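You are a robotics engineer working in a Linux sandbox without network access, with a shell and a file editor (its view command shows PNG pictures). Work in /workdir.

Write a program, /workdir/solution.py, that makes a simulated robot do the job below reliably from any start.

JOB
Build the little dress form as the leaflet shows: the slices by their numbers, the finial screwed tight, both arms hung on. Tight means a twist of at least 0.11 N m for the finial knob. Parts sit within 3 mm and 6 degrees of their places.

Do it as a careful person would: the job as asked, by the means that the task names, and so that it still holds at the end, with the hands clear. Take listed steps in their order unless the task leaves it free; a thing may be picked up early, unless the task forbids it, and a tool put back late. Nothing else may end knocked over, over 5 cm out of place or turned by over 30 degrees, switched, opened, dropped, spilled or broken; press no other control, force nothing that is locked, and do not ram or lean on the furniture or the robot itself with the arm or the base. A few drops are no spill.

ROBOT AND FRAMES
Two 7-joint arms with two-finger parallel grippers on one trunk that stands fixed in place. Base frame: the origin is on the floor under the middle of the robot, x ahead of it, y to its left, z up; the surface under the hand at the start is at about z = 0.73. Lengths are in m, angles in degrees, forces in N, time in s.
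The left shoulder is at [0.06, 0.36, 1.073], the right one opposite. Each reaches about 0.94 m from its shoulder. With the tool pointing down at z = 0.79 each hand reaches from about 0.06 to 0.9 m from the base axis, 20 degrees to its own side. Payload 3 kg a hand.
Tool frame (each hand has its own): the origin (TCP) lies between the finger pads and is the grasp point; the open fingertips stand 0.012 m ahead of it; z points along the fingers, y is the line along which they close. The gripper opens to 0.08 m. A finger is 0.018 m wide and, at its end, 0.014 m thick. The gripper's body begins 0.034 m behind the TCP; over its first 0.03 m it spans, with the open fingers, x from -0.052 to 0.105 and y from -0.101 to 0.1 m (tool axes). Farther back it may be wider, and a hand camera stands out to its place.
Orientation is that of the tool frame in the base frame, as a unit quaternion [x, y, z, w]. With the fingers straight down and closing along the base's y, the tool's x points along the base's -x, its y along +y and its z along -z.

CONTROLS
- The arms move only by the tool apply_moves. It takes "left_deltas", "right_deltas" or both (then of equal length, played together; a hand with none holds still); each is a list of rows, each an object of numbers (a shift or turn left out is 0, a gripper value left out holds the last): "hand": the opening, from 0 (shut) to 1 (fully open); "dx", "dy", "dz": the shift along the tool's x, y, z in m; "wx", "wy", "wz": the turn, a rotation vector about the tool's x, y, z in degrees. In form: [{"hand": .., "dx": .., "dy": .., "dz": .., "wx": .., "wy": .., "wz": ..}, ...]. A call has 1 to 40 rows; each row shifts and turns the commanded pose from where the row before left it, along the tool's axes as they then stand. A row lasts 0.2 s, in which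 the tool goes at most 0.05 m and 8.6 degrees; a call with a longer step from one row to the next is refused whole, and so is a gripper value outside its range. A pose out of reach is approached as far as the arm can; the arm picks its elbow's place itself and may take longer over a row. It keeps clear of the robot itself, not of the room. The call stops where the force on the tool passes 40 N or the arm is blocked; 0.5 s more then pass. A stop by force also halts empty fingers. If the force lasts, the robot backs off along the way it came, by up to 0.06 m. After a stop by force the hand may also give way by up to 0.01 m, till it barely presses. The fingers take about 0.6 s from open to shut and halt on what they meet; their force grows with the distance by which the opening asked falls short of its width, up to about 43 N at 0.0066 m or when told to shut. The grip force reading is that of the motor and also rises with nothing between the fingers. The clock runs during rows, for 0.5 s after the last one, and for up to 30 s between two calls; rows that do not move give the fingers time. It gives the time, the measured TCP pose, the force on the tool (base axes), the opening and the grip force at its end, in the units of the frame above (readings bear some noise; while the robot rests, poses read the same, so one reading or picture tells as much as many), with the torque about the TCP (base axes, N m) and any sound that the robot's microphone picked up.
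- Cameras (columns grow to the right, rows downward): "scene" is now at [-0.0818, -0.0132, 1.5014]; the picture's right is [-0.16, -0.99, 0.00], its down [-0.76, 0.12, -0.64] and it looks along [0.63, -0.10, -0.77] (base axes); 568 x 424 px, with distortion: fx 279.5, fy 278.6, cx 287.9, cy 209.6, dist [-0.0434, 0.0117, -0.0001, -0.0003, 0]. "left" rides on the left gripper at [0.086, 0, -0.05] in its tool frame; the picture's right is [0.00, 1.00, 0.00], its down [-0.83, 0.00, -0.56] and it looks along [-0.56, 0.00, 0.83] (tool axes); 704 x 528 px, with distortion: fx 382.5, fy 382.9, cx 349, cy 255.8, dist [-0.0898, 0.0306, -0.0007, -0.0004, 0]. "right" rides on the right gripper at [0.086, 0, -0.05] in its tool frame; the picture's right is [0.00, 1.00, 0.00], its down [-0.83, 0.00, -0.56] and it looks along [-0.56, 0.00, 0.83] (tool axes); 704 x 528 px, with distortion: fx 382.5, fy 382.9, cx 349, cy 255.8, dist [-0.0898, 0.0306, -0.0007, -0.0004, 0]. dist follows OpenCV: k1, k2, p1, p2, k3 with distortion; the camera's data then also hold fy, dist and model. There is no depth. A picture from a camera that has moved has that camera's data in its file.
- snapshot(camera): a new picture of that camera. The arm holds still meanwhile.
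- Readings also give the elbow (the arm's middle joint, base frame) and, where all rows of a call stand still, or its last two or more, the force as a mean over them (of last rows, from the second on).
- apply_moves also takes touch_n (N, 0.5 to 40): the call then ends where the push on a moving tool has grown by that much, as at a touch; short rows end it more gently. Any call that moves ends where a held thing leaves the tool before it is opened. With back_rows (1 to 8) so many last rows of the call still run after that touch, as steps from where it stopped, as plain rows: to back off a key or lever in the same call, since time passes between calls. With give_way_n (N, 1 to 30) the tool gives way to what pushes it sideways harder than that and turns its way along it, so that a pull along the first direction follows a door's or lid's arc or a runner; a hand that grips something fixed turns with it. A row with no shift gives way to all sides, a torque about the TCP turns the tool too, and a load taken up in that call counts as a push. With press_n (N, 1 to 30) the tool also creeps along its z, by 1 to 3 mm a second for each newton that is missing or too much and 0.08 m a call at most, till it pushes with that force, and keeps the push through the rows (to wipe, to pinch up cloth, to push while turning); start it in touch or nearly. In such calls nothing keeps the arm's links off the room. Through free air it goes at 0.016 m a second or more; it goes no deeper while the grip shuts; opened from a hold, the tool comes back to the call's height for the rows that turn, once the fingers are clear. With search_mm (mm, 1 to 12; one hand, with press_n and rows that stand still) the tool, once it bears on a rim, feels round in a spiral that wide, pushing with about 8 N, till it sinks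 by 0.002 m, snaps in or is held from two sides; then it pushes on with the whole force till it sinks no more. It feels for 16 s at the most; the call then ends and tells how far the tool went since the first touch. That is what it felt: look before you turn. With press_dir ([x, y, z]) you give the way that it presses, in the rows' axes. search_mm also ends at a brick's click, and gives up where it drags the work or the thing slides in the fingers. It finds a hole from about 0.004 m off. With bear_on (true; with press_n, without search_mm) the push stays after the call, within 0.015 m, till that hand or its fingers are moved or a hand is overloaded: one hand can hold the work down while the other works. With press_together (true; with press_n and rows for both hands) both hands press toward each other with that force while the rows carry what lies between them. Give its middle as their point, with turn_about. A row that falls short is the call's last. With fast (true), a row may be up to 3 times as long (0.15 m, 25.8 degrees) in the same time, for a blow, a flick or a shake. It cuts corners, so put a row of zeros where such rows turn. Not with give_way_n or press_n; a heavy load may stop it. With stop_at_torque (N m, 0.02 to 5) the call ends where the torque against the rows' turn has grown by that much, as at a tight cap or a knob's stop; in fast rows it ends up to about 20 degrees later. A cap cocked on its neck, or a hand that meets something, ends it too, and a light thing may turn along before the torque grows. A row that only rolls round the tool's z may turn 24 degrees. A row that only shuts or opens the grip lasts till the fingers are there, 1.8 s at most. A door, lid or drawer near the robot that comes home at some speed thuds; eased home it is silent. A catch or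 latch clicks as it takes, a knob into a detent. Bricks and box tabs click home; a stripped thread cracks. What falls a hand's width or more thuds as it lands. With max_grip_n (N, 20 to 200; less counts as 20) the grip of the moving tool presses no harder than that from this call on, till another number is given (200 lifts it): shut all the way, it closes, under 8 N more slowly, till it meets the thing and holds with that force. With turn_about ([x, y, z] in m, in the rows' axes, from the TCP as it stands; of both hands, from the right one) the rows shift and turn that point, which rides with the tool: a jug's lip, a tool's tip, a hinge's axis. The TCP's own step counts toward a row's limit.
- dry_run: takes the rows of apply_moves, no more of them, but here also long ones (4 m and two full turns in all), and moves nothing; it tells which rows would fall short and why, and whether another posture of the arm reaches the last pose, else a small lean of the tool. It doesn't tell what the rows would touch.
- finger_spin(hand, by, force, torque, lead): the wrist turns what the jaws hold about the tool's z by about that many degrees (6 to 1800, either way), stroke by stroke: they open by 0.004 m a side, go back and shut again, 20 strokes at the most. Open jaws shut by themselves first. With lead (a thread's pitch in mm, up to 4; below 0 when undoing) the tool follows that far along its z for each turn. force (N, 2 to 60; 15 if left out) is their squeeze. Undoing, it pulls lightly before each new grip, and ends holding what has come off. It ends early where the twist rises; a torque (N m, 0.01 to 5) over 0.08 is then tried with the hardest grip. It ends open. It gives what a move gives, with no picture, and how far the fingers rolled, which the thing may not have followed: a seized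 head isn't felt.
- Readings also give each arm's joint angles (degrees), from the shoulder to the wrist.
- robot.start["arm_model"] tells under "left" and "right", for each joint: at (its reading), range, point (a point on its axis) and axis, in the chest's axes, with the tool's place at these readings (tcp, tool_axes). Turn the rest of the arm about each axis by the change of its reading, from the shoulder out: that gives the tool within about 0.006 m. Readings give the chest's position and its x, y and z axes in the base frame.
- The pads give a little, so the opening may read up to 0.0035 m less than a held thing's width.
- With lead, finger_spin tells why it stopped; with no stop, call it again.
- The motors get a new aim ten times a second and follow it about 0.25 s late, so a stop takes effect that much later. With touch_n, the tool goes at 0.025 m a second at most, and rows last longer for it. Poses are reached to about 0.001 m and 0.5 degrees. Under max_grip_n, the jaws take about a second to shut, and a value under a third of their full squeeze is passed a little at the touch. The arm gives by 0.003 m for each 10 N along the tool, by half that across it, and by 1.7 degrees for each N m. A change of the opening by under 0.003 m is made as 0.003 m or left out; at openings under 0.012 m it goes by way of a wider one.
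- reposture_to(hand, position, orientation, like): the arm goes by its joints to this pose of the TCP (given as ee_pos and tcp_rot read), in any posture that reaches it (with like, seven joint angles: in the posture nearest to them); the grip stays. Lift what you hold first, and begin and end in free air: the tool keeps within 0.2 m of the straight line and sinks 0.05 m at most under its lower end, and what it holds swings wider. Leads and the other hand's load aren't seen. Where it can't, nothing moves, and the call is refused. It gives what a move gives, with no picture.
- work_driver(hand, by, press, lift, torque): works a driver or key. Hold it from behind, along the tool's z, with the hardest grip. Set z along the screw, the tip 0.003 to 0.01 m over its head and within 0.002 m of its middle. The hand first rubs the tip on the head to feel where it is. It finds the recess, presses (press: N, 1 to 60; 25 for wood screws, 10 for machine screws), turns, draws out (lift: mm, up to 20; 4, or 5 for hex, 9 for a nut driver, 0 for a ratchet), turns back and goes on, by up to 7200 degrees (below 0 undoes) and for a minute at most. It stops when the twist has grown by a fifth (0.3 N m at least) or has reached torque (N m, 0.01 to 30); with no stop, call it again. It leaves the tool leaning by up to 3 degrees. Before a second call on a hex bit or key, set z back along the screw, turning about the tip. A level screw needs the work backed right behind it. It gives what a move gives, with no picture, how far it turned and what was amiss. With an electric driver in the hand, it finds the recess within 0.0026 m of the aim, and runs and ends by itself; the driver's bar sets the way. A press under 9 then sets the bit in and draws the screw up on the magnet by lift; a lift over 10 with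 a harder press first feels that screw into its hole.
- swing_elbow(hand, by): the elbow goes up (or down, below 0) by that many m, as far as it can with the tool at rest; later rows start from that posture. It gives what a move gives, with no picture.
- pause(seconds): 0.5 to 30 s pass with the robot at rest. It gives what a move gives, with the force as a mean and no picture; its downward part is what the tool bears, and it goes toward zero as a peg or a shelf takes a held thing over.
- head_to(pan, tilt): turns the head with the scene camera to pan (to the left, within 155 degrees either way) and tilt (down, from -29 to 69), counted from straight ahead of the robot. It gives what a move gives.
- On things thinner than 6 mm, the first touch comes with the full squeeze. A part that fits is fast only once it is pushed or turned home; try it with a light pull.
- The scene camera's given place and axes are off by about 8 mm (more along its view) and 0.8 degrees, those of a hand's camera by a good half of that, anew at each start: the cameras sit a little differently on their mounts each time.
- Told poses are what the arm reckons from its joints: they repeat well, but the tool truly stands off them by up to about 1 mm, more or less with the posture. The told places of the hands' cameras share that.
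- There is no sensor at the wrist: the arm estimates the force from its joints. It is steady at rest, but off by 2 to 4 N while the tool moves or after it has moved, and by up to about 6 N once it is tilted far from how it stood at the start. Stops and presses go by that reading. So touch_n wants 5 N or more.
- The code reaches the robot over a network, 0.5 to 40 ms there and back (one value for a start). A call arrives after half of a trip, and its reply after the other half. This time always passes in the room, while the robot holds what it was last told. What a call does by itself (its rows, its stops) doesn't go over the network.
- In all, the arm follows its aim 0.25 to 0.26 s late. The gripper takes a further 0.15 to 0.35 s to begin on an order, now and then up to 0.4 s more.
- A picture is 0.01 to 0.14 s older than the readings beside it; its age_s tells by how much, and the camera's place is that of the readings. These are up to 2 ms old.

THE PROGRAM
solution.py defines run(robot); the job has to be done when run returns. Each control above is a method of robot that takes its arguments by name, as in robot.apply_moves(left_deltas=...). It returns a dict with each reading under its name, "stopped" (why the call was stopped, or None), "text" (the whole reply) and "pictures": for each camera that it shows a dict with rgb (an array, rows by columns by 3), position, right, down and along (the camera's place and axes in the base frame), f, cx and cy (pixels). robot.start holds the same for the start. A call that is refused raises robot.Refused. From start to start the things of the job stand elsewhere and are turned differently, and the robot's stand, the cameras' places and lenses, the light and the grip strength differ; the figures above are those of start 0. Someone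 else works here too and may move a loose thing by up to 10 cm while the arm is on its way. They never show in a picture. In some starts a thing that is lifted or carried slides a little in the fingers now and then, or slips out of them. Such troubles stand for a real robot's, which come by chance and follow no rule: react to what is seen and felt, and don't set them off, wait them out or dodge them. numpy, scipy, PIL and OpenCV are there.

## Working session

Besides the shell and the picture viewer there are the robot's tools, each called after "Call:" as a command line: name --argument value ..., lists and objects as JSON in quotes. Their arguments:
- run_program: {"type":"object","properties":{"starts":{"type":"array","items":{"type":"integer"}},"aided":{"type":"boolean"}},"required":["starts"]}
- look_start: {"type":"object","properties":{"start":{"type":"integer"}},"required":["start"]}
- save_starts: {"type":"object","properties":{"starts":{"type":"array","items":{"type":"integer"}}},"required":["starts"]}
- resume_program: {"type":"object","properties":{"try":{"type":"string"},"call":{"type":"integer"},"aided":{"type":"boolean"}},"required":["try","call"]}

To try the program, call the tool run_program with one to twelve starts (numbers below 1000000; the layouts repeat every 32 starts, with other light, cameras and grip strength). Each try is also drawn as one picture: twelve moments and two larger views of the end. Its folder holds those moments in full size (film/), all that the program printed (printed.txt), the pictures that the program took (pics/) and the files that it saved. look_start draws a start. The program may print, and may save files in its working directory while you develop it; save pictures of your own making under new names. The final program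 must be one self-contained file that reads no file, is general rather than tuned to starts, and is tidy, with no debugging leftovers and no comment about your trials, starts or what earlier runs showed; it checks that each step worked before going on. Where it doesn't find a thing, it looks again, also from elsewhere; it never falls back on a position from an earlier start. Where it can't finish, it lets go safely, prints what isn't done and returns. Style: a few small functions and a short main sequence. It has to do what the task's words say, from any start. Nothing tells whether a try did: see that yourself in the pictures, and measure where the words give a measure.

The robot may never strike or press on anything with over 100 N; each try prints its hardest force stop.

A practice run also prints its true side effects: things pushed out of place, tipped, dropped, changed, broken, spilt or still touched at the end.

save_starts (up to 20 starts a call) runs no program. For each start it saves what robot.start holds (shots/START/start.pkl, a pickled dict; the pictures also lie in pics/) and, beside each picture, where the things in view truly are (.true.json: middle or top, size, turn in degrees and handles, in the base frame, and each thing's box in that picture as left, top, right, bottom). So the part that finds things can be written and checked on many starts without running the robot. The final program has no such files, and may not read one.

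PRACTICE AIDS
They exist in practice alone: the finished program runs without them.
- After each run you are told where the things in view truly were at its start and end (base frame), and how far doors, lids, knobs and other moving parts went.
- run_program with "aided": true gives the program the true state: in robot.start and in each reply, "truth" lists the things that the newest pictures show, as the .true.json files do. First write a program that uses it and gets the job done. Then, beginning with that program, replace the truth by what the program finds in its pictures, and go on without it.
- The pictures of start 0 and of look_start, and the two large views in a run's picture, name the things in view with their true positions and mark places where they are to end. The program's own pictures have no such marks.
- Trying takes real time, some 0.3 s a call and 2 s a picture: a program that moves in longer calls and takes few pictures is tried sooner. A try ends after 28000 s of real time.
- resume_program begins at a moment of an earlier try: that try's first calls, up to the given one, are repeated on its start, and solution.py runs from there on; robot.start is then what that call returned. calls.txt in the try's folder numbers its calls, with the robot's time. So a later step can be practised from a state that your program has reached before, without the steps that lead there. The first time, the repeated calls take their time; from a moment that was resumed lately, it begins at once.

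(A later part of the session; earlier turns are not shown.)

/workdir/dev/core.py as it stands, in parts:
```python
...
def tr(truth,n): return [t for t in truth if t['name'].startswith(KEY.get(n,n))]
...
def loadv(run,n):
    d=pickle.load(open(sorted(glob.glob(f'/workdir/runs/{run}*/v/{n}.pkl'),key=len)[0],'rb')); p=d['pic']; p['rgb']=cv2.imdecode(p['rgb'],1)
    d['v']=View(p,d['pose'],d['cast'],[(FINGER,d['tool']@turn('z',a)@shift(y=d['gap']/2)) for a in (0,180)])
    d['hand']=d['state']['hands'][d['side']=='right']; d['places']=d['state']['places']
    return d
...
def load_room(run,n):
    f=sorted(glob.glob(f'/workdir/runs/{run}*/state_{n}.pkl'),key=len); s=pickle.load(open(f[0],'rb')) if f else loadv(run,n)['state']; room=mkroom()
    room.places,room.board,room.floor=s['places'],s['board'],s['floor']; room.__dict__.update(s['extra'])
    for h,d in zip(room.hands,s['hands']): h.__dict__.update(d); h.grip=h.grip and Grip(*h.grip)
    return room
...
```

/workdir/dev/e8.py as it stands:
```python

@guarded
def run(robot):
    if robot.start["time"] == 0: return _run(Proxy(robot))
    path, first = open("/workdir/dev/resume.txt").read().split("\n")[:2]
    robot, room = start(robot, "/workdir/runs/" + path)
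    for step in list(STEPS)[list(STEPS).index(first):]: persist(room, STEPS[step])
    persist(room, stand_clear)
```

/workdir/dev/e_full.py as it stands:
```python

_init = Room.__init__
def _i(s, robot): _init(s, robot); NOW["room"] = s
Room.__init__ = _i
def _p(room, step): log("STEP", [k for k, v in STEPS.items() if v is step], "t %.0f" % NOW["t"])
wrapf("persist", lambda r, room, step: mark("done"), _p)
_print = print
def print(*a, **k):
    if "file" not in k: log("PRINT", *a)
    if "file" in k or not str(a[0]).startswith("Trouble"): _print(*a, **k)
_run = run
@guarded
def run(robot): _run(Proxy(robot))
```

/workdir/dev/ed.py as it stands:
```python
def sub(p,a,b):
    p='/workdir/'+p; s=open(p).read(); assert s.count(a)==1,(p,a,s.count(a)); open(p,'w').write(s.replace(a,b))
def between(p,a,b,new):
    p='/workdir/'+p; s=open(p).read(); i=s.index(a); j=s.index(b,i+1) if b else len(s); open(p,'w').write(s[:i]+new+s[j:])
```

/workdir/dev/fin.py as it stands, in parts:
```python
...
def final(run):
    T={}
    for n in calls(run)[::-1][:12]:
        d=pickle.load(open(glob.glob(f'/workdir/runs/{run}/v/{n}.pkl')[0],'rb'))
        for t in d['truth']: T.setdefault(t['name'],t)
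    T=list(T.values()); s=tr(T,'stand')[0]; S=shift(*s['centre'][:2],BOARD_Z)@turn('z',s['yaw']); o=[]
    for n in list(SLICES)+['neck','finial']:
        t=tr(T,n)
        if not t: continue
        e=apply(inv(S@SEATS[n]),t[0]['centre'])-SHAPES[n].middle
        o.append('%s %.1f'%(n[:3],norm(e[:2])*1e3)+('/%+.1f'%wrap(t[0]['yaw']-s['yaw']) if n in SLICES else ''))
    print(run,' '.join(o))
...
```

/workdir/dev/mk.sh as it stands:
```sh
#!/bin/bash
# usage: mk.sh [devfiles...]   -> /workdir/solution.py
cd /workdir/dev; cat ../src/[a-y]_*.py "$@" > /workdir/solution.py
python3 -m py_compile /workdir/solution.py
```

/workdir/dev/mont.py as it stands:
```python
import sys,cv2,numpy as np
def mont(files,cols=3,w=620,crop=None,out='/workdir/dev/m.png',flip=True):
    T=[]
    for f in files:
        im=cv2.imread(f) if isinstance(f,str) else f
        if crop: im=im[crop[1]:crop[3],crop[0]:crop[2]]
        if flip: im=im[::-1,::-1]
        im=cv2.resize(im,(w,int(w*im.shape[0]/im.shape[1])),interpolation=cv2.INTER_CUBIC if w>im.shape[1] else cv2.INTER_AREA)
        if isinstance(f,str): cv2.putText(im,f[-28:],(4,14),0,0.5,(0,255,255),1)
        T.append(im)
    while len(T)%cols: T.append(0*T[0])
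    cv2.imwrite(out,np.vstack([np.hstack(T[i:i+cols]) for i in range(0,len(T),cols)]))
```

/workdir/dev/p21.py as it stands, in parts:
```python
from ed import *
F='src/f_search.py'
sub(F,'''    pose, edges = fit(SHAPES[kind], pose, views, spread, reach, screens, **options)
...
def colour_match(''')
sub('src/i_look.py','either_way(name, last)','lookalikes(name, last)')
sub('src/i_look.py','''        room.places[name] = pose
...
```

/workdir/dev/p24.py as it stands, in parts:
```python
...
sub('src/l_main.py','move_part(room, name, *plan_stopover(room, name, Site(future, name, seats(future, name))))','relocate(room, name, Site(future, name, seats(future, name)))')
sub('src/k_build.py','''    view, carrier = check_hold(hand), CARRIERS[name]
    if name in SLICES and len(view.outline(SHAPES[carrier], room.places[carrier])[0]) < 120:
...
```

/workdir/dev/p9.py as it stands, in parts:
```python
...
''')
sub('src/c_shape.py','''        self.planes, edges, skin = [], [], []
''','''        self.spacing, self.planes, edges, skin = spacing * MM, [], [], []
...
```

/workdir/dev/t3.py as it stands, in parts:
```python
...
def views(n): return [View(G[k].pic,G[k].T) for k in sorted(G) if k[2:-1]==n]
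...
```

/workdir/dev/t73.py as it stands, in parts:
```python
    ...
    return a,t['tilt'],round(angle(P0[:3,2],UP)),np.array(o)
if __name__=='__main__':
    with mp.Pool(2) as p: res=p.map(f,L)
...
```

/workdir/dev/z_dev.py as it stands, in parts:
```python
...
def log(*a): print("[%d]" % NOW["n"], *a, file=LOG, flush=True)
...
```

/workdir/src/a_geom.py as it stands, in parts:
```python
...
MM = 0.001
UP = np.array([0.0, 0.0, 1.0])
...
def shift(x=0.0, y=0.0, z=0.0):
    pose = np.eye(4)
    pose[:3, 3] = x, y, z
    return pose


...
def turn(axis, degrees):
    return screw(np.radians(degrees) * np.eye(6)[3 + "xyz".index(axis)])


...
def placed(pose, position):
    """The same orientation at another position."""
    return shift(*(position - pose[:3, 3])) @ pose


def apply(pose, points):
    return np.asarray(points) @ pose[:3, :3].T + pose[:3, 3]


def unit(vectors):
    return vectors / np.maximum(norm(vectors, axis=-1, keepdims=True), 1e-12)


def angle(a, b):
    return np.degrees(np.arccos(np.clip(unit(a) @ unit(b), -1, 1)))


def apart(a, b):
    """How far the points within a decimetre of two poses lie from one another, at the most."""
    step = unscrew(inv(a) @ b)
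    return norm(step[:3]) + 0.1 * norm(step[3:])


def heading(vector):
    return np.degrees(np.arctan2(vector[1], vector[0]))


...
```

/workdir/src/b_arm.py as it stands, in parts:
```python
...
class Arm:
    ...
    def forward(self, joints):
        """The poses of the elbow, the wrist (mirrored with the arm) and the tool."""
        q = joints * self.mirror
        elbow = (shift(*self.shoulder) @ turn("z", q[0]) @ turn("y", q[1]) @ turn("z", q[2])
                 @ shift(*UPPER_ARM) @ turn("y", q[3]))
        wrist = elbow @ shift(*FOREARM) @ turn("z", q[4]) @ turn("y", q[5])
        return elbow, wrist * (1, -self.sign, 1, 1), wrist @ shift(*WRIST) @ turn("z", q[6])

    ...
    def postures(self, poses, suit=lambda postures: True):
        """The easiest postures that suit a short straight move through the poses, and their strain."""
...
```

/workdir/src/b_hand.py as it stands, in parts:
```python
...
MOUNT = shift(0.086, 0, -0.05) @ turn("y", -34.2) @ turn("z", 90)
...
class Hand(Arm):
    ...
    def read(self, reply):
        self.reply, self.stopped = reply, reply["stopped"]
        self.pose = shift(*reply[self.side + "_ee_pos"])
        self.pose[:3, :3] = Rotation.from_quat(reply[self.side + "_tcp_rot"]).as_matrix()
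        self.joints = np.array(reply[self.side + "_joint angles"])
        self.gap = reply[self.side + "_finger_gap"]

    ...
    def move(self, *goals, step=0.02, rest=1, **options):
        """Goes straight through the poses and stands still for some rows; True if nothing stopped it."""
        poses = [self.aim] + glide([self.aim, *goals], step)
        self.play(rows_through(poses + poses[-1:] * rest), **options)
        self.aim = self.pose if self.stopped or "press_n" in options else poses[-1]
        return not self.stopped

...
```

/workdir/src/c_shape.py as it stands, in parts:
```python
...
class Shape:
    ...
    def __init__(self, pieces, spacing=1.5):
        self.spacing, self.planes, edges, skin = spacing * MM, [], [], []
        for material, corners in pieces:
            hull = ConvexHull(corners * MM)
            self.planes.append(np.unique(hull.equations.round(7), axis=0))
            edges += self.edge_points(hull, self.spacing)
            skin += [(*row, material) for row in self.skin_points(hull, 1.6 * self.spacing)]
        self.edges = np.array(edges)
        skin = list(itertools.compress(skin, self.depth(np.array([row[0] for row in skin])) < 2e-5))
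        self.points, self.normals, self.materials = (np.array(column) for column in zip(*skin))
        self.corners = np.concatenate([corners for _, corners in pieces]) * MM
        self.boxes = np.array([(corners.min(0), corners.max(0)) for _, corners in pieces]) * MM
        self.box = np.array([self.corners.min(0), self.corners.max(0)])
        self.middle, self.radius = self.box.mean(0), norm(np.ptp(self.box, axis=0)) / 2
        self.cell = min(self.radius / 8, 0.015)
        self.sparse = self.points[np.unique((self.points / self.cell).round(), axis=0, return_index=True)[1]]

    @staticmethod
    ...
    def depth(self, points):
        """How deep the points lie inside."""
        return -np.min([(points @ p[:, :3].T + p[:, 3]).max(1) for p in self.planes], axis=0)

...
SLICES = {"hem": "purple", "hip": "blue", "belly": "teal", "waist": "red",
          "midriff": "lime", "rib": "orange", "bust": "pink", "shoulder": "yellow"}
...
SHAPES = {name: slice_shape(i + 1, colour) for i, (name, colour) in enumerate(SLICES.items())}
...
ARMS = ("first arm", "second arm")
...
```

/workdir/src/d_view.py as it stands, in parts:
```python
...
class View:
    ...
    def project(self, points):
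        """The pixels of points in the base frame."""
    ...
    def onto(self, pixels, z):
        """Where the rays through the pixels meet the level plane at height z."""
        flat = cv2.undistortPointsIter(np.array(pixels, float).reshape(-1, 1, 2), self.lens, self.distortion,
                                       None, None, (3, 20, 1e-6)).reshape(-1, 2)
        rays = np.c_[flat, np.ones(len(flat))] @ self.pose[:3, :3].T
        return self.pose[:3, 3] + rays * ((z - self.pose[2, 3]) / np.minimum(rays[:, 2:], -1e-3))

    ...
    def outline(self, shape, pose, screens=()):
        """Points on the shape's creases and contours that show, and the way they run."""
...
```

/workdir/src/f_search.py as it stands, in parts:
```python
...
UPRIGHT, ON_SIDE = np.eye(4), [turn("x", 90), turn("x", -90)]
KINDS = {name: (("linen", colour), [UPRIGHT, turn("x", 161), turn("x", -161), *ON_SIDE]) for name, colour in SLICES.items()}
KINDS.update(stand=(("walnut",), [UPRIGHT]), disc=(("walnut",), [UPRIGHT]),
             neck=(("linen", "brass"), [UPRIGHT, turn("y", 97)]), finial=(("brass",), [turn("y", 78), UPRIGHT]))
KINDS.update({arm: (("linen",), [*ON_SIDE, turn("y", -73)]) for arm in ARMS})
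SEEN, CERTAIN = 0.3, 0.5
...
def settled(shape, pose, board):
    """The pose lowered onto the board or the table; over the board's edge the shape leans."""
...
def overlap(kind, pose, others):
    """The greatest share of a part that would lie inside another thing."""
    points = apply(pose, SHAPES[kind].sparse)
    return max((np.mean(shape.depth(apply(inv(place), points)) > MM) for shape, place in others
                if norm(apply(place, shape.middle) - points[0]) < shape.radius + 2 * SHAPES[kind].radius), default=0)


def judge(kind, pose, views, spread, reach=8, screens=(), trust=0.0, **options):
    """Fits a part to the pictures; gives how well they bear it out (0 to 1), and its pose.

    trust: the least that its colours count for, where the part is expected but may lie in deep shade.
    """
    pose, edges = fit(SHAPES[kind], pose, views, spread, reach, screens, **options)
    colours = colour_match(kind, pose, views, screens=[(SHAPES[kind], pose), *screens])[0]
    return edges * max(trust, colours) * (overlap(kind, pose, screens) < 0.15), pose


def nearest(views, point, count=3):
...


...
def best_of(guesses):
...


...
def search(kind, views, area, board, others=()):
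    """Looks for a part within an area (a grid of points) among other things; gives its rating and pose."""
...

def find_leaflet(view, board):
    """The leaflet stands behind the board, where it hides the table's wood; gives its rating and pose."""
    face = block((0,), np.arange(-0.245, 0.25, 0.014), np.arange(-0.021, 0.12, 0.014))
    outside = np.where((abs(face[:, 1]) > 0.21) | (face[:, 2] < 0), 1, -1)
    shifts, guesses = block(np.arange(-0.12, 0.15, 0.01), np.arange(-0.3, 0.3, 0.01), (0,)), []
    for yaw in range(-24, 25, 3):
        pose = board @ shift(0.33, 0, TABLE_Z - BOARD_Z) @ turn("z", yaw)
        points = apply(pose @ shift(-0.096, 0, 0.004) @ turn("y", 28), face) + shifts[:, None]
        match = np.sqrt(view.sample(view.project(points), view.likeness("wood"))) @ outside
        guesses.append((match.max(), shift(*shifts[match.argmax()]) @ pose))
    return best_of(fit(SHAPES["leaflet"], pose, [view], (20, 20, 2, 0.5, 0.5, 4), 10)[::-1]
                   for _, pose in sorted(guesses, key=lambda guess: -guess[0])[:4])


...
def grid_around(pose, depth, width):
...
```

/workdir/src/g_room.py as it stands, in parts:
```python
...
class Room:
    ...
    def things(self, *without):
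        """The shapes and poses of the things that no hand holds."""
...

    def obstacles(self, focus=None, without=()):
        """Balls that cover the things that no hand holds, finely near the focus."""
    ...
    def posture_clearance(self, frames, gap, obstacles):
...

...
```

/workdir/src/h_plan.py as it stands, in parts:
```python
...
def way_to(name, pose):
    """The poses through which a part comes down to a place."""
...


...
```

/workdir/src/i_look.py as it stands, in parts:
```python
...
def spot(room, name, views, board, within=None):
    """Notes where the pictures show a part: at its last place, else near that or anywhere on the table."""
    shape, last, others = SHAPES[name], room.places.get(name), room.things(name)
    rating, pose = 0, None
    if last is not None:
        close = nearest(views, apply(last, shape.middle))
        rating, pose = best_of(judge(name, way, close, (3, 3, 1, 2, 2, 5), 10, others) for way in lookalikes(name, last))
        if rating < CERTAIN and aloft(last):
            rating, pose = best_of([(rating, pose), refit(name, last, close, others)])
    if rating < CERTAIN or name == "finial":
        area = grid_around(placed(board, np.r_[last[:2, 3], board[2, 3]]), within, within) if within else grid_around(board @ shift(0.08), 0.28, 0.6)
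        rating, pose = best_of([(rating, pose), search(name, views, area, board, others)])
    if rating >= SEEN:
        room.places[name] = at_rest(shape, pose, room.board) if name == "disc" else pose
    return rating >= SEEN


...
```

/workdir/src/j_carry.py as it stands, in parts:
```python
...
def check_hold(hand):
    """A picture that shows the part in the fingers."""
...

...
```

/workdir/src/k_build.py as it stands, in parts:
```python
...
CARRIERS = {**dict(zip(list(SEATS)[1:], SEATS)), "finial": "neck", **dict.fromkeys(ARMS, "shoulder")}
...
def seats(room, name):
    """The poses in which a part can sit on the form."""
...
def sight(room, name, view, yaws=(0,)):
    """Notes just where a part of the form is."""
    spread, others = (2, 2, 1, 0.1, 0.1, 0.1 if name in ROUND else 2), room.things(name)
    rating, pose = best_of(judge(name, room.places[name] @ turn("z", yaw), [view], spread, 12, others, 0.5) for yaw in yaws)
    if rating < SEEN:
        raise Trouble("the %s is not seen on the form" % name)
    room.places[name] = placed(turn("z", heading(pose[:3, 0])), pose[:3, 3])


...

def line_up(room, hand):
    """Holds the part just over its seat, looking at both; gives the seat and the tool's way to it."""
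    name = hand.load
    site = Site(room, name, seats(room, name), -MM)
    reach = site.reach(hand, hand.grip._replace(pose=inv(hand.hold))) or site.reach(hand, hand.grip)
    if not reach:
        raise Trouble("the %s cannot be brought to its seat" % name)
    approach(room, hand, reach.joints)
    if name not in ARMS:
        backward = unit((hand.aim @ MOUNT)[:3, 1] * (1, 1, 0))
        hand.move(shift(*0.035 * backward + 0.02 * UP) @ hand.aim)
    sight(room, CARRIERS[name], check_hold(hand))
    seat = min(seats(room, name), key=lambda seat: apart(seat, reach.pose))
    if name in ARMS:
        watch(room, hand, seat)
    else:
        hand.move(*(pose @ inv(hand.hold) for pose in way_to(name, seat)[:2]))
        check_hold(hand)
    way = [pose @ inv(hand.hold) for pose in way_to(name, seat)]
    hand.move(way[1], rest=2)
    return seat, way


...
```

```bash
cd /workdir/dev; cat ed.py; cat > t75.py <<'EOF'
from core import *
import multiprocessing as mp
L=[]
for f in sorted(glob.glob('/workdir/runs/0[34]*/log.txt')):
    run=f.split('/')[-2]; lines=open(f).read().split('\n'); on=False
    for l in lines:
        if 'TAKE finial' in l: on=True
        elif on and ('judge finial' in l or 'search finial' in l):
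            n=int(l[1:l.index(']')]); on=False
            if os.path.exists(f'/workdir/runs/{run}/v/{n}.pkl'): L.append((run,n))
def f(a):
    d=loadv(*a); t=tr(d['truth'],'finial')
    if not t: return None
    R=load_room(*a); t=t[0]; o=[]; h=R.hands[d['side']=='right']; last=R.places['finial']
    for rests in ([turn("y", 78), UPRIGHT],[turn("y", 90),turn("y", 78), UPRIGHT]):
        KINDS['finial']=(("brass",),rests)
        r,P=search('finial',[d['v']],grid_around(placed(h.board,np.r_[last[:2,3],h.board[2,3]]),.06,.06),h.board,R.things('finial'))
        o+=[r,angle(P[:3,2],UP) if r else 0]
    if r:
        m=apply(P,SHAPES['finial'].middle); yaw=heading(P[:3,2])
        o+=[judge('finial',settled(SHAPES['finial'],shift(*m)@turn('z',yaw)@turn('y',k)@shift(*-SHAPES['finial'].middle),h.board),[d['v']],(3,3,1,1,1,5))[0] for k in (90,77.5)]
    return a,t['tilt'],np.array(o)
if __name__=='__main__':
    with mp.Pool(2) as p:
        for r in p.map(f,L):
            if r: print(*r)
EOF
time python3 t75.py
```

```text
def sub(p,a,b):
    p='/workdir/'+p; s=open(p).read(); assert s.count(a)==1,(p,a,s.count(a)); open(p,'w').write(s.replace(a,b))
def between(p,a,b,new):
    p='/workdir/'+p; s=open(p).read(); i=s.index(a); j=s.index(b,i+1) if b else len(s); open(p,'w').write(s[:i]+new+s[j:])
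('030_start1', 387) 90 [ 0.76 82.69  0.8  89.12  0.8   0.64]
('030_start4', 381) 90 [ 0.7  81.89  0.8  89.87  0.8   0.64]
('036_start8', 372) 90 [ 0.59 78.7   0.68 89.39  0.68  0.61]
('036_start9', 396) 90 [0.57 4.38 0.57 4.38 0.31 0.32]
('036_start9', 401) 90 [ 0.77 89.25  0.81 90.54  0.81  0.61]
('037_start10', 430) 90 [ 0.63 83.4   0.71 91.3   0.68  0.51]
('037_start10', 436) 90 [ 0.69 74.56  0.71 89.06  0.73  0.63]
('037_start2', 416) 90 [0 0 0 0]
('037_start25', 351) 90 [ 0.65 90.17  0.6  90.79  0.62  0.4 ]
('037_start25', 356) 90 [ 0.62 89.1   0.62 90.14  0.62  0.37]
('037_start25', 378) 77 [ 0.83 74.01  0.83 74.01  0.54  0.75]
('037_start3', 443) 90 [ 0.66 76.59  0.77 89.55  0.68  0.65]
('037_start6', 397) 90 [ 0.6  84.57  0.65 87.84  0.57  0.54]
('037_start6', 418) 77 [ 0.73 73.49  0.73 73.49  0.48  0.73]
('039_start12', 386) 77 [ 0.75 76.67  0.75 76.67  0.4   0.76]
('039_start12', 392) 77 [ 0.82 75.6   0.82 75.6   0.55  0.82]
('039_start14', 404) 90 [ 0.66 86.06  0.69 91.09  0.79  0.62]
('039_start5', 485) 90 [ 0.77 83.06  0.8  88.94  0.8   0.67]
('039_start5', 493) 90 [ 0.71 88.04  0.74 89.37  0.81  0.52]
('039_start5', 516) 90 [ 0.76 83.16  0.73 89.6   0.73  0.64]
('039_start5', 522) 90 [ 0.69 40.42  0.69 40.42  0.6   0.58]
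('039_start5', 528) 90 [ 0.61 79.06  0.61 79.06  0.47  0.56]
('039_start5', 532) 90 [ 0.79 82.99  0.83 87.21  0.82  0.66]
('041_start15', 619) 90 [ 0.7  83.21  0.75 89.09  0.76  0.62]
('041_start15', 623) 90 [ 0.76 82.68  0.76 88.91  0.72  0.65]
('041_start16', 780) 90 [ 0.59 24.73  0.63 90.57  0.63  0.51]
('041_start16', 784) 90 [ 0.65 90.31  0.66 90.2   0.65  0.39]
('041_start16', 788) 90 [ 0.68 90.43  0.6  90.47  0.7   0.39]
('041_start16', 822) 90 [ 0.52 15.29  0.57 96.35  0.4   0.35]
('041_start16', 827) 90 [ 0.57 83.89  0.69 87.68  0.67  0.55]
('041_start16', 833) 90 [ 0.65 76.63  0.65 76.63  0.71  0.52]
('041_start16', 885) 90 [ 0.67 83.88  0.67 83.88  0.69  0.66]
('041_start16', 889) 90 [ 0.69 81.64  0.69 81.64  0.71  0.6 ]
('041_start18', 579) 90 [ 0.62 81.45  0.72 85.24  0.65  0.63]
('041_start18', 615) 0 [ 0.62 40.88  0.62 40.88  0.39  0.4 ]
('041_start18', 619) 0 [ 0.61 31.65  0.61 31.65  0.38  0.37]
('041_start18', 623) 0 [0.51 0.58 0.51 0.58 0.24 0.25]
('041_start7', 602) 90 [ 0.56 80.49  0.56 80.49  0.41  0.52]
('041_start7', 638) 90 [ 0.77 83.69  0.69 88.69  0.69  0.63]
('043_start19', 447) 90 [ 0.72 73.52  0.74 90.92  0.79  0.68]
('043_start19', 488) 77 [ 0.8  75.23  0.8  75.23  0.61  0.72]
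('043_start20', 385) 90 [ 0.51 75.4   0.67 89.24  0.67  0.54]
('043_start21', 411) 90 [ 0.51 80.57  0.73 89.08  0.81  0.59]
('043_start22', 404) 90 [ 0.69 78.62  0.8  91.42  0.78  0.64]
('043_start22', 474) 90 [ 0.7  77.54  0.72 89.87  0.72  0.67]
('043_start22', 479) 90 [ 0.53 78.45  0.72 90.01  0.72  0.49]
('043_start23', 413) 90 [ 0.8  84.45  0.81 88.18  0.81  0.69]
('044_start26', 501) 90 [ 0.69 88.96  0.74 91.04  0.72  0.58]
('044_start26', 547) 90 [ 0.68 83.42  0.74 86.91  0.7   0.66]
('044_start26', 600) 77 [ 0.86 75.69  0.86 75.69  0.6   0.83]
('044_start26', 653) 77 [ 0.8  75.98  0.8  76.24  0.63  0.79]
('044_start26', 703) 77 [ 0.85 74.89  0.85 74.89  0.6   0.84]
('044_start27', 431) 90 [ 0.82 84.9   0.81 87.97  0.78  0.65]
('044_start27', 439) 90 [ 0.66 77.96  0.7  89.67  0.7   0.67]
('044_start28', 789) 90 [ 0.61 89.18  0.61 89.18  0.38  0.28]
('044_start28', 816) 79 [ 0.85 77.17  0.77 81.28  0.62  0.85]
('044_start28', 820) 79 [ 0.84 76.59  0.76 80.9   0.58  0.84]
('044_start28', 860) 90 [ 0.71 84.95  0.72 87.57  0.7   0.66]
('044_start28', 913) 90 [ 0.66 76.72  0.66 76.72  0.7   0.62]
('044_start28', 917) 90 [ 0.68 76.81  0.71 89.5   0.7   0.64]
('044_start29', 542) 90 [ 0.76 85.17  0.73 86.69  0.69  0.6 ]
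('044_start29', 546) 90 [ 0.76 84.44  0.71 86.18  0.7   0.58]
('044_start29', 586) 90 [ 0.71 85.13  0.68 87.64  0.65  0.64]
('044_start29', 590) 90 [ 0.75 84.12  0.68 88.87  0.76  0.61]
('044_start29', 639) 90 [ 0.77 85.02  0.73 86.02  0.67  0.61]
('044_start29', 643) 90 [ 0.59 79.79  0.74 89.41  0.75  0.51]
('044_start30', 431) 90 [ 0.83 83.02  0.8  87.74  0.78  0.71]
('044_start30', 435) 90 [ 0.81 83.03  0.81 86.05  0.77  0.73]
('044_start30', 481) 90 [ 0.7  76.9   0.67 89.12  0.68  0.67]
('044_start30', 534) 90 [ 0.56 76.97  0.56 76.97  0.71  0.54]
('044_start31', 447) 90 [ 0.79 83.36  0.77 87.28  0.77  0.67]
real	0m31.723s
user	0m58.364s
sys	0m0.651s
```

```bash
cd /workdir/dev; cat > p30.py <<'EOF'
from ed import *
sub('src/f_search.py','finial=(("brass",), [turn("y", 78), UPRIGHT]))','finial=(("brass",), [turn("y", 90), turn("y", 77.5), UPRIGHT]))')
sub('src/f_search.py','''def find_leaflet(view, board):''','''def laid_down(kind, rating, pose, views, board, others):
    """For a part that looks much the same however it is tipped: a way of lying at rest, if one fits about as well."""
    shape = SHAPES[kind]
    ways = (shift(*apply(pose, shape.middle)) @ turn("z", heading(pose[:3, 2]) + yaw) @ rest @ shift(*-shape.middle)
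            for rest in KINDS[kind][1] for yaw in range(0, 1 if rest is UPRIGHT else 360, 20))
    fits = [judge(kind, settled(shape, way, board), views, (3, 3, 1, 1, 1, 6), 8, others) for way in ways]
    return best_of([(rating - 0.15, pose), *fits])[1]


def find_leaflet(view, board):''')
sub('src/i_look.py','''    if rating < CERTAIN or name == "finial":''','''    if rating < CERTAIN:''')
sub('src/i_look.py','''    if rating >= SEEN:
        room.places[name] = at_rest''','''    if rating >= SEEN and name == "finial":
        pose = laid_down(name, rating, pose, nearest(views, apply(pose, shape.middle)), board, others)
    if rating >= SEEN:
        room.places[name] = at_rest''')
# overlap by core points
sub('src/c_shape.py','''        self.sparse = self.points[np.unique((self.points / self.cell).round(), axis=0, return_index=True)[1]]
''','''        few = np.unique((self.points / self.cell).round(), axis=0, return_index=True)[1]
        self.sparse, self.core = self.points[few], (self.points - 3 * MM * self.normals)[few]
''')
sub('src/f_search.py','''    points = apply(pose, SHAPES[kind].sparse)
    return max((np.mean(shape.depth(apply(inv(place), points)) > MM) for''','''    points = apply(pose, SHAPES[kind].core)
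    return max((np.mean(shape.depth(apply(inv(place), points)) > 0) for''')
sub('src/f_search.py','(overlap(kind, pose, screens) < 0.15)','(overlap(kind, pose, screens) < 0.45)')
EOF
python3 p30.py; cat > t76.py <<'EOF'
from t75 import *
def f(a):
    d=loadv(*a); t=tr(d['truth'],'finial')
    if not t: return None
    R=load_room(*a); t=t[0]; h=R.hands[d['side']=='right']; t0=time.time()
    ok=spot(R,'finial',[d['v']],h.board,.06); P=R.places['finial']
    return a,ok,t['tilt'],round(angle(P[:3,2],UP),1),(apply(P,SHAPES['finial'].middle)-t['centre'])*1e3,round(time.time()-t0,1)
if __name__=='__main__':
    with mp.Pool(2) as p: res=[r for r in p.map(f,L) if r]
    print(np.percentile([abs(r[2]-r[3]) for r in res],[50,75,90]),np.mean([r[-1] for r in res]))
    for r in res:
        if abs(r[2]-r[3])>3 or norm(r[4])>2.5: print(*r)
EOF
time python3 t76.py
```

```text
[0.2 0.3 0.4] 0.8056338028169016
('037_start2', 416) False 90 0.0 [109.48 -93.24 268.79] 0.1
('041_start18', 619) True 0 31.7 [ 8.24 -7.95 -6.34] 2.3
('041_start18', 623) True 0 89.9 [ 3.7  -6.64 -3.42] 0.7
real	0m31.346s
user	1m0.082s
sys	0m0.508s
```

```bash
cd /workdir/dev; cat > p31.py <<'EOF'
from ed import *
between('src/f_search.py','def laid_down','def find_leaflet','''def laid_down(kind, rating, pose, views, board, others):
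    """For a part that looks much the same however it is tipped: a way of lying at rest, if one fits about as well."""
    shape, fits = SHAPES[kind], [(rating - 0.15, pose)]
    middle = apply(pose, shape.middle)
    for view, rest in itertools.product(views[:1], KINDS[kind][1]):
        height = apply(settled(shape, shift(*middle) @ rest @ shift(*-shape.middle), board), shape.middle)[2]
        for yaw in range(0, 1 if rest is UPRIGHT else 360, 20):
            way = turn("z", heading(pose[:3, 2]) + yaw) @ rest @ shift(*-shape.middle)
            fits.append(judge(kind, shift(*view.onto(view.project(middle), height)[0]) @ way, views, (3, 3, 1, 1, 1, 6), 8, others))
    return best_of(fits)[1]


''')
EOF
python3 p31.py; time python3 t76.py; grep -n "onto" ../src/*.py
```

```text
[0.1  0.25 0.4 ] 0.7746478873239441
('037_start2', 416) False 90 0.0 [109.48 -93.24 268.79] 0.1
('041_start18', 623) True 0 0.1 [ 0.87 -2.6  -0.05] 0.7
../src/d_view.py:38:    def onto(self, pixels, z):
../src/d_view.py:66:        """Points on the shape's creases and contours that show, and the way they run."""
../src/f_search.py:17:    """The pose lowered onto the board or the table; over the board's edge the shape leans."""
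../src/f_search.py:198:            fits.append(judge(kind, shift(*view.onto(view.project(middle), height)[0]) @ way, views, (3, 3, 1, 1, 1, 6), 8, others))
real	0m29.871s
user	0m57.591s
sys	0m0.561s
```

```bash
cd /workdir/dev; cat > t77.py <<'EOF'
from core import *
import re
for run in ['044_start26','044_start28','044_start29','044_start30','044_start27','044_start31','043_start19','043_start21','043_start22']:
    seen=Counter()
    for l in open(f'/workdir/runs/{run}/log.txt'):
        m=re.match(r'\[(\d+)\] +judge (\w+) (\S+)',l)
        if not m: continue
        n=int(m[1]); c=m[2]
        if not os.path.exists(f'/workdir/runs/{run}/v/{n}.pkl') or c not in CARRIERS.values(): continue
        d=loadv(run,n); name=d['hand']['load']
        if not name or name in ARMS or CARRIERS.get(name)!=c or (name in SLICES and (run not in('044_start26','043_start19'))): continue
        R=load_room(run,n); h=R.hands[d['side']=='right']; h.pose=d['tool']
        seat=min(seats(R,name),key=lambda s:apart(s,h.pose@h.hold)); hover=way_to(name,seat)[0]@inv(h.hold)
        v=d['v']; v.screens.append((SHAPES[name],h.pose@h.hold)); back=heading((hover@MOUNT)[:3,1]); ob=R.obstacles(); o={}
        for z in (0,20):
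          for r,a in [(0,0)]+[(35,a) for a in range(0,360,45)]:
            tool=shift(*(r*turn('z',back+a)[:3,0]+z*UP)*MM)@hover; T=h.pose@inv(tool)
            q=h.postures([hover,tool])[0]
            ok=q is not None and R.posture_clearance(h.forward(q[1]),h.gap,ob)>5*MM
            o[r,a,z]=len(v.outline(SHAPES[c],T@R.places[c],[(s,T@p) for s,p in R.things(c)])[0])*(1 if ok else -1)
        b=max(o,key=o.get)
        print(run[3:],n,name,m[3],'cam pitch %.0f'%np.degrees(np.arcsin(-(hover@MOUNT)[2,2])),'back',o[35,0,20],'none',o[0,0,0],'best',b,o[b])
EOF
time python3 t77.py
```

```text
_start26 69 hem 0.79 cam pitch 56 back 437 none 425 best (35, 90, 20) 506
_start26 103 hip 0.00 cam pitch 56 back 405 none 317 best (35, 45, 20) 438
_start26 142 hip 0.69 cam pitch 56 back 413 none 371 best (35, 45, 20) 441
_start26 175 belly 0.67 cam pitch 56 back 477 none 362 best (35, 315, 20) 492
_start26 210 waist 0.69 cam pitch 55 back 479 none 384 best (35, 0, 20) 479
_start26 242 midriff 0.41 cam pitch 56 back 361 none 332 best (35, 90, 20) 392
_start26 274 rib 0.39 cam pitch 56 back 350 none 318 best (35, 270, 20) 383
_start26 310 bust 0.57 cam pitch 56 back 357 none 301 best (35, 315, 20) 390
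_start26 344 shoulder 0.73 cam pitch 56 back 349 none 222 best (35, 45, 20) 426
_start26 394 neck 0.00 cam pitch 55 back 510 none 526 best (35, 225, 20) 535
_start26 451 neck 0.63 cam pitch 56 back 507 none 526 best (35, 225, 20) 534
_start26 481 disc 0.42 cam pitch 56 back 170 none 163 best (35, 315, 20) 172
_start26 516 finial 0.00 cam pitch 44 back 12 none 33 best (0, 0, 0) 33
_start26 561 finial 0.00 cam pitch 5 back 10 none 67 best (35, 135, 0) 86
_start26 613 finial 0.08 cam pitch 5 back 16 none 73 best (35, 135, 0) 86
_start26 666 finial 0.02 cam pitch 5 back 18 none 82 best (35, 135, 0) 87
_start26 717 finial 0.36 cam pitch 16 back 26 none 84 best (35, 135, 0) 86
_start28 741 neck 0.65 cam pitch 56 back 508 none 525 best (35, 180, 20) 533
_start28 772 disc 0.53 cam pitch 56 back 170 none 163 best (35, 0, 0) 170
_start28 833 finial 0.17 cam pitch 16 back 28 none 79 best (35, 90, 0) 82
_start28 873 finial 0.00 cam pitch 2 back 5 none 60 best (35, 135, 0) 81
_start28 930 finial 0.36 cam pitch 11 back 26 none 80 best (35, 90, 0) 83
_start29 492 neck 0.68 cam pitch 55 back 505 none 508 best (35, 45, 20) 590
_start29 524 disc 0.43 cam pitch 55 back 172 none 163 best (35, 0, 20) 172
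_start29 559 finial 0.17 cam pitch 6 back 18 none 78 best (35, 135, 0) 87
_start29 604 finial 0.21 cam pitch 6 back 20 none 84 best (35, 225, 0) 87
_start29 657 finial 0.51 cam pitch -7 back 43 none 45 best (35, 0, 0) 86
_start30 378 neck 0.69 cam pitch 56 back 509 none 531 best (35, 90, 20) 598
_start30 411 disc 0.40 cam pitch 55 back 170 none 163 best (35, 0, 0) 171
_start30 449 finial 0.27 cam pitch 15 back 26 none 85 best (35, 90, 0) 86
_start30 493 finial 0.45 cam pitch 31 back 59 none 83 best (35, 180, 0) 86
_start30 549 finial 0.33 cam pitch -5 back 68 none 69 best (35, 315, 0) 88
_start27 379 neck 0.52 cam pitch 56 back 597 none 564 best (0, 0, 20) 629
_start27 411 disc 0.43 cam pitch 56 back 172 none 163 best (35, 0, 20) 172
_start27 454 finial 0.33 cam pitch 2 back 25 none 86 best (35, 180, 0) 88
_start31 399 neck 0.60 cam pitch 56 back 591 none 559 best (0, 0, 20) 612
_start31 429 disc 0.40 cam pitch 56 back 172 none 160 best (35, 45, 20) 173
_start31 461 finial 0.35 cam pitch 16 back 26 none 83 best (35, 135, 0) 85
_start19 57 hem 0.68 cam pitch 56 back 379 none 420 best (35, 90, 20) 495
_start19 92 hip 0.71 cam pitch 56 back 409 none 312 best (35, 45, 20) 438
_start19 158 belly 0.63 cam pitch 56 back 475 none 367 best (35, 45, 20) 493
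_start19 190 waist 0.65 cam pitch 56 back 492 none 425 best (35, 0, 20) 492
_start19 223 midriff 0.52 cam pitch 56 back 351 none 341 best (35, 90, 20) 387
_start19 255 rib 0.55 cam pitch 56 back 236 none 284 best (35, 270, 20) 342
_start19 287 bust 0.61 cam pitch 56 back 244 none 278 best (35, 90, 20) 357
_start19 322 shoulder 0.77 cam pitch 56 back 362 none 244 best (35, 45, 20) 439
_start19 396 neck 0.64 cam pitch -4 back 532 none 523 best (35, 0, 0) 540
_start19 430 disc 0.45 cam pitch 56 back 172 none 164 best (35, 315, 20) 173
_start19 460 finial 0.00 cam pitch 64 back 29 none 0 best (35, 0, 0) 29
_start19 501 finial 0.42 cam pitch 28 back 46 none 52 best (35, 180, 0) 55
_start21 362 neck 0.65 cam pitch 56 back 512 none 528 best (35, 270, 0) 537
_start21 393 disc 0.45 cam pitch 56 back 172 none 161 best (35, 315, 20) 173
_start21 423 finial 0.40 cam pitch 29 back 57 none 83 best (35, 180, 0) 85
_start22 334 neck 0.61 cam pitch 40 back 486 none 542 best (0, 0, 0) 542
_start22 354 neck 0.67 cam pitch 40 back 454 none 495 best (35, 225, 0) 497
_start22 385 disc 0.43 cam pitch 55 back 170 none 164 best (35, 0, 0) 170
_start22 416 finial 0.35 cam pitch -6 back 47 none 48 best (35, 0, 0) 88
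_start22 426 finial 0.37 cam pitch -6 back 47 none 48 best (35, 0, 0) 88
_start22 436 finial 0.35 cam pitch -7 back 45 none 48 best (35, 0, 0) 88
_start22 492 finial 0.33 cam pitch -6 back 53 none 58 best (35, 0, 0) 86
real	0m24.270s
user	0m24.367s
sys	0m0.324s
```

```bash
cd /workdir/dev; cat > p32.py <<'EOF'
from ed import *
sub('src/k_build.py','''        backward = unit((hand.aim @ MOUNT)[:3, 1] * (1, 1, 0))
        hand.move(shift(*0.035 * backward + 0.02 * UP) @ hand.aim)
''','''        hand.move(vantage(room, hand, CARRIERS[name]))
''')
sub('src/k_build.py','''def line_up(room, hand):''','''def vantage(room, hand, name):
    """A pose near the hand's present one from which it sees much of a part of the form, past what it holds."""
    view, obstacles, options = check_hold(hand), room.obstacles(), []
    for far, yaw, up in itertools.product((0.035, 0, 0.07), range(0, 360, 45), (0.02, 0)):
        step = shift(*far * turn("z", heading(view.pose[:3, 1]) + yaw)[:3, 0] + up * UP)
        joints = hand.postures([hand.aim, step @ hand.aim])[0]
        if joints is not None and room.posture_clearance(hand.forward(joints[1]), hand.gap, obstacles) > 5 * MM:
            others = [(shape, inv(step) @ pose) for shape, pose in room.things(name)]
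            options.append((len(view.outline(SHAPES[name], inv(step) @ room.places[name], others)[0]), step @ hand.aim))
    return next((pose for count, pose in options if count >= 0.8 * best_of(options)[0]), hand.aim)


def line_up(room, hand):''')
sub('src/k_build.py','[view], spread, 12, others, 0.5) for yaw in yaws)','[view], spread, 12, others, 0.6) for yaw in yaws)')
EOF
grep -c "def vantage" ../src/k_build.py || python3 p32.py; grep -n "vantage" ../src/k_build.py
sed -i 's/for r,a in \[(0,0)\]+\[(35,a) for a in range(0,360,45)\]/for r,a in [(0,0)]+[(r,a) for r in (35,70) for a in range(0,360,45)]/; s/if not name or name in ARMS/if name!="finial" or name in ARMS/' t77.py; python3 t77.py | grep "pitch [2-9][0-9]"
```

```text
0
62:def vantage(room, hand, name):
83:        hand.move(vantage(room, hand, CARRIERS[name]))
_start26 516 finial 0.00 cam pitch 44 back 12 none 33 best (70, 0, 0) 59
_start30 493 finial 0.45 cam pitch 31 back 59 none 83 best (35, 180, 0) 86
_start19 460 finial 0.00 cam pitch 64 back 29 none 0 best (70, 0, 0) 40
_start19 501 finial 0.42 cam pitch 28 back 46 none 52 best (70, 180, 0) 56
_start21 423 finial 0.40 cam pitch 29 back 57 none 83 best (70, 225, 0) 87
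```

```bash
cd /workdir/dev; ./mk.sh z_dev.py e_full.py e8.py; wc -l ../solution.py
```

```text
2002 ../solution.py
```

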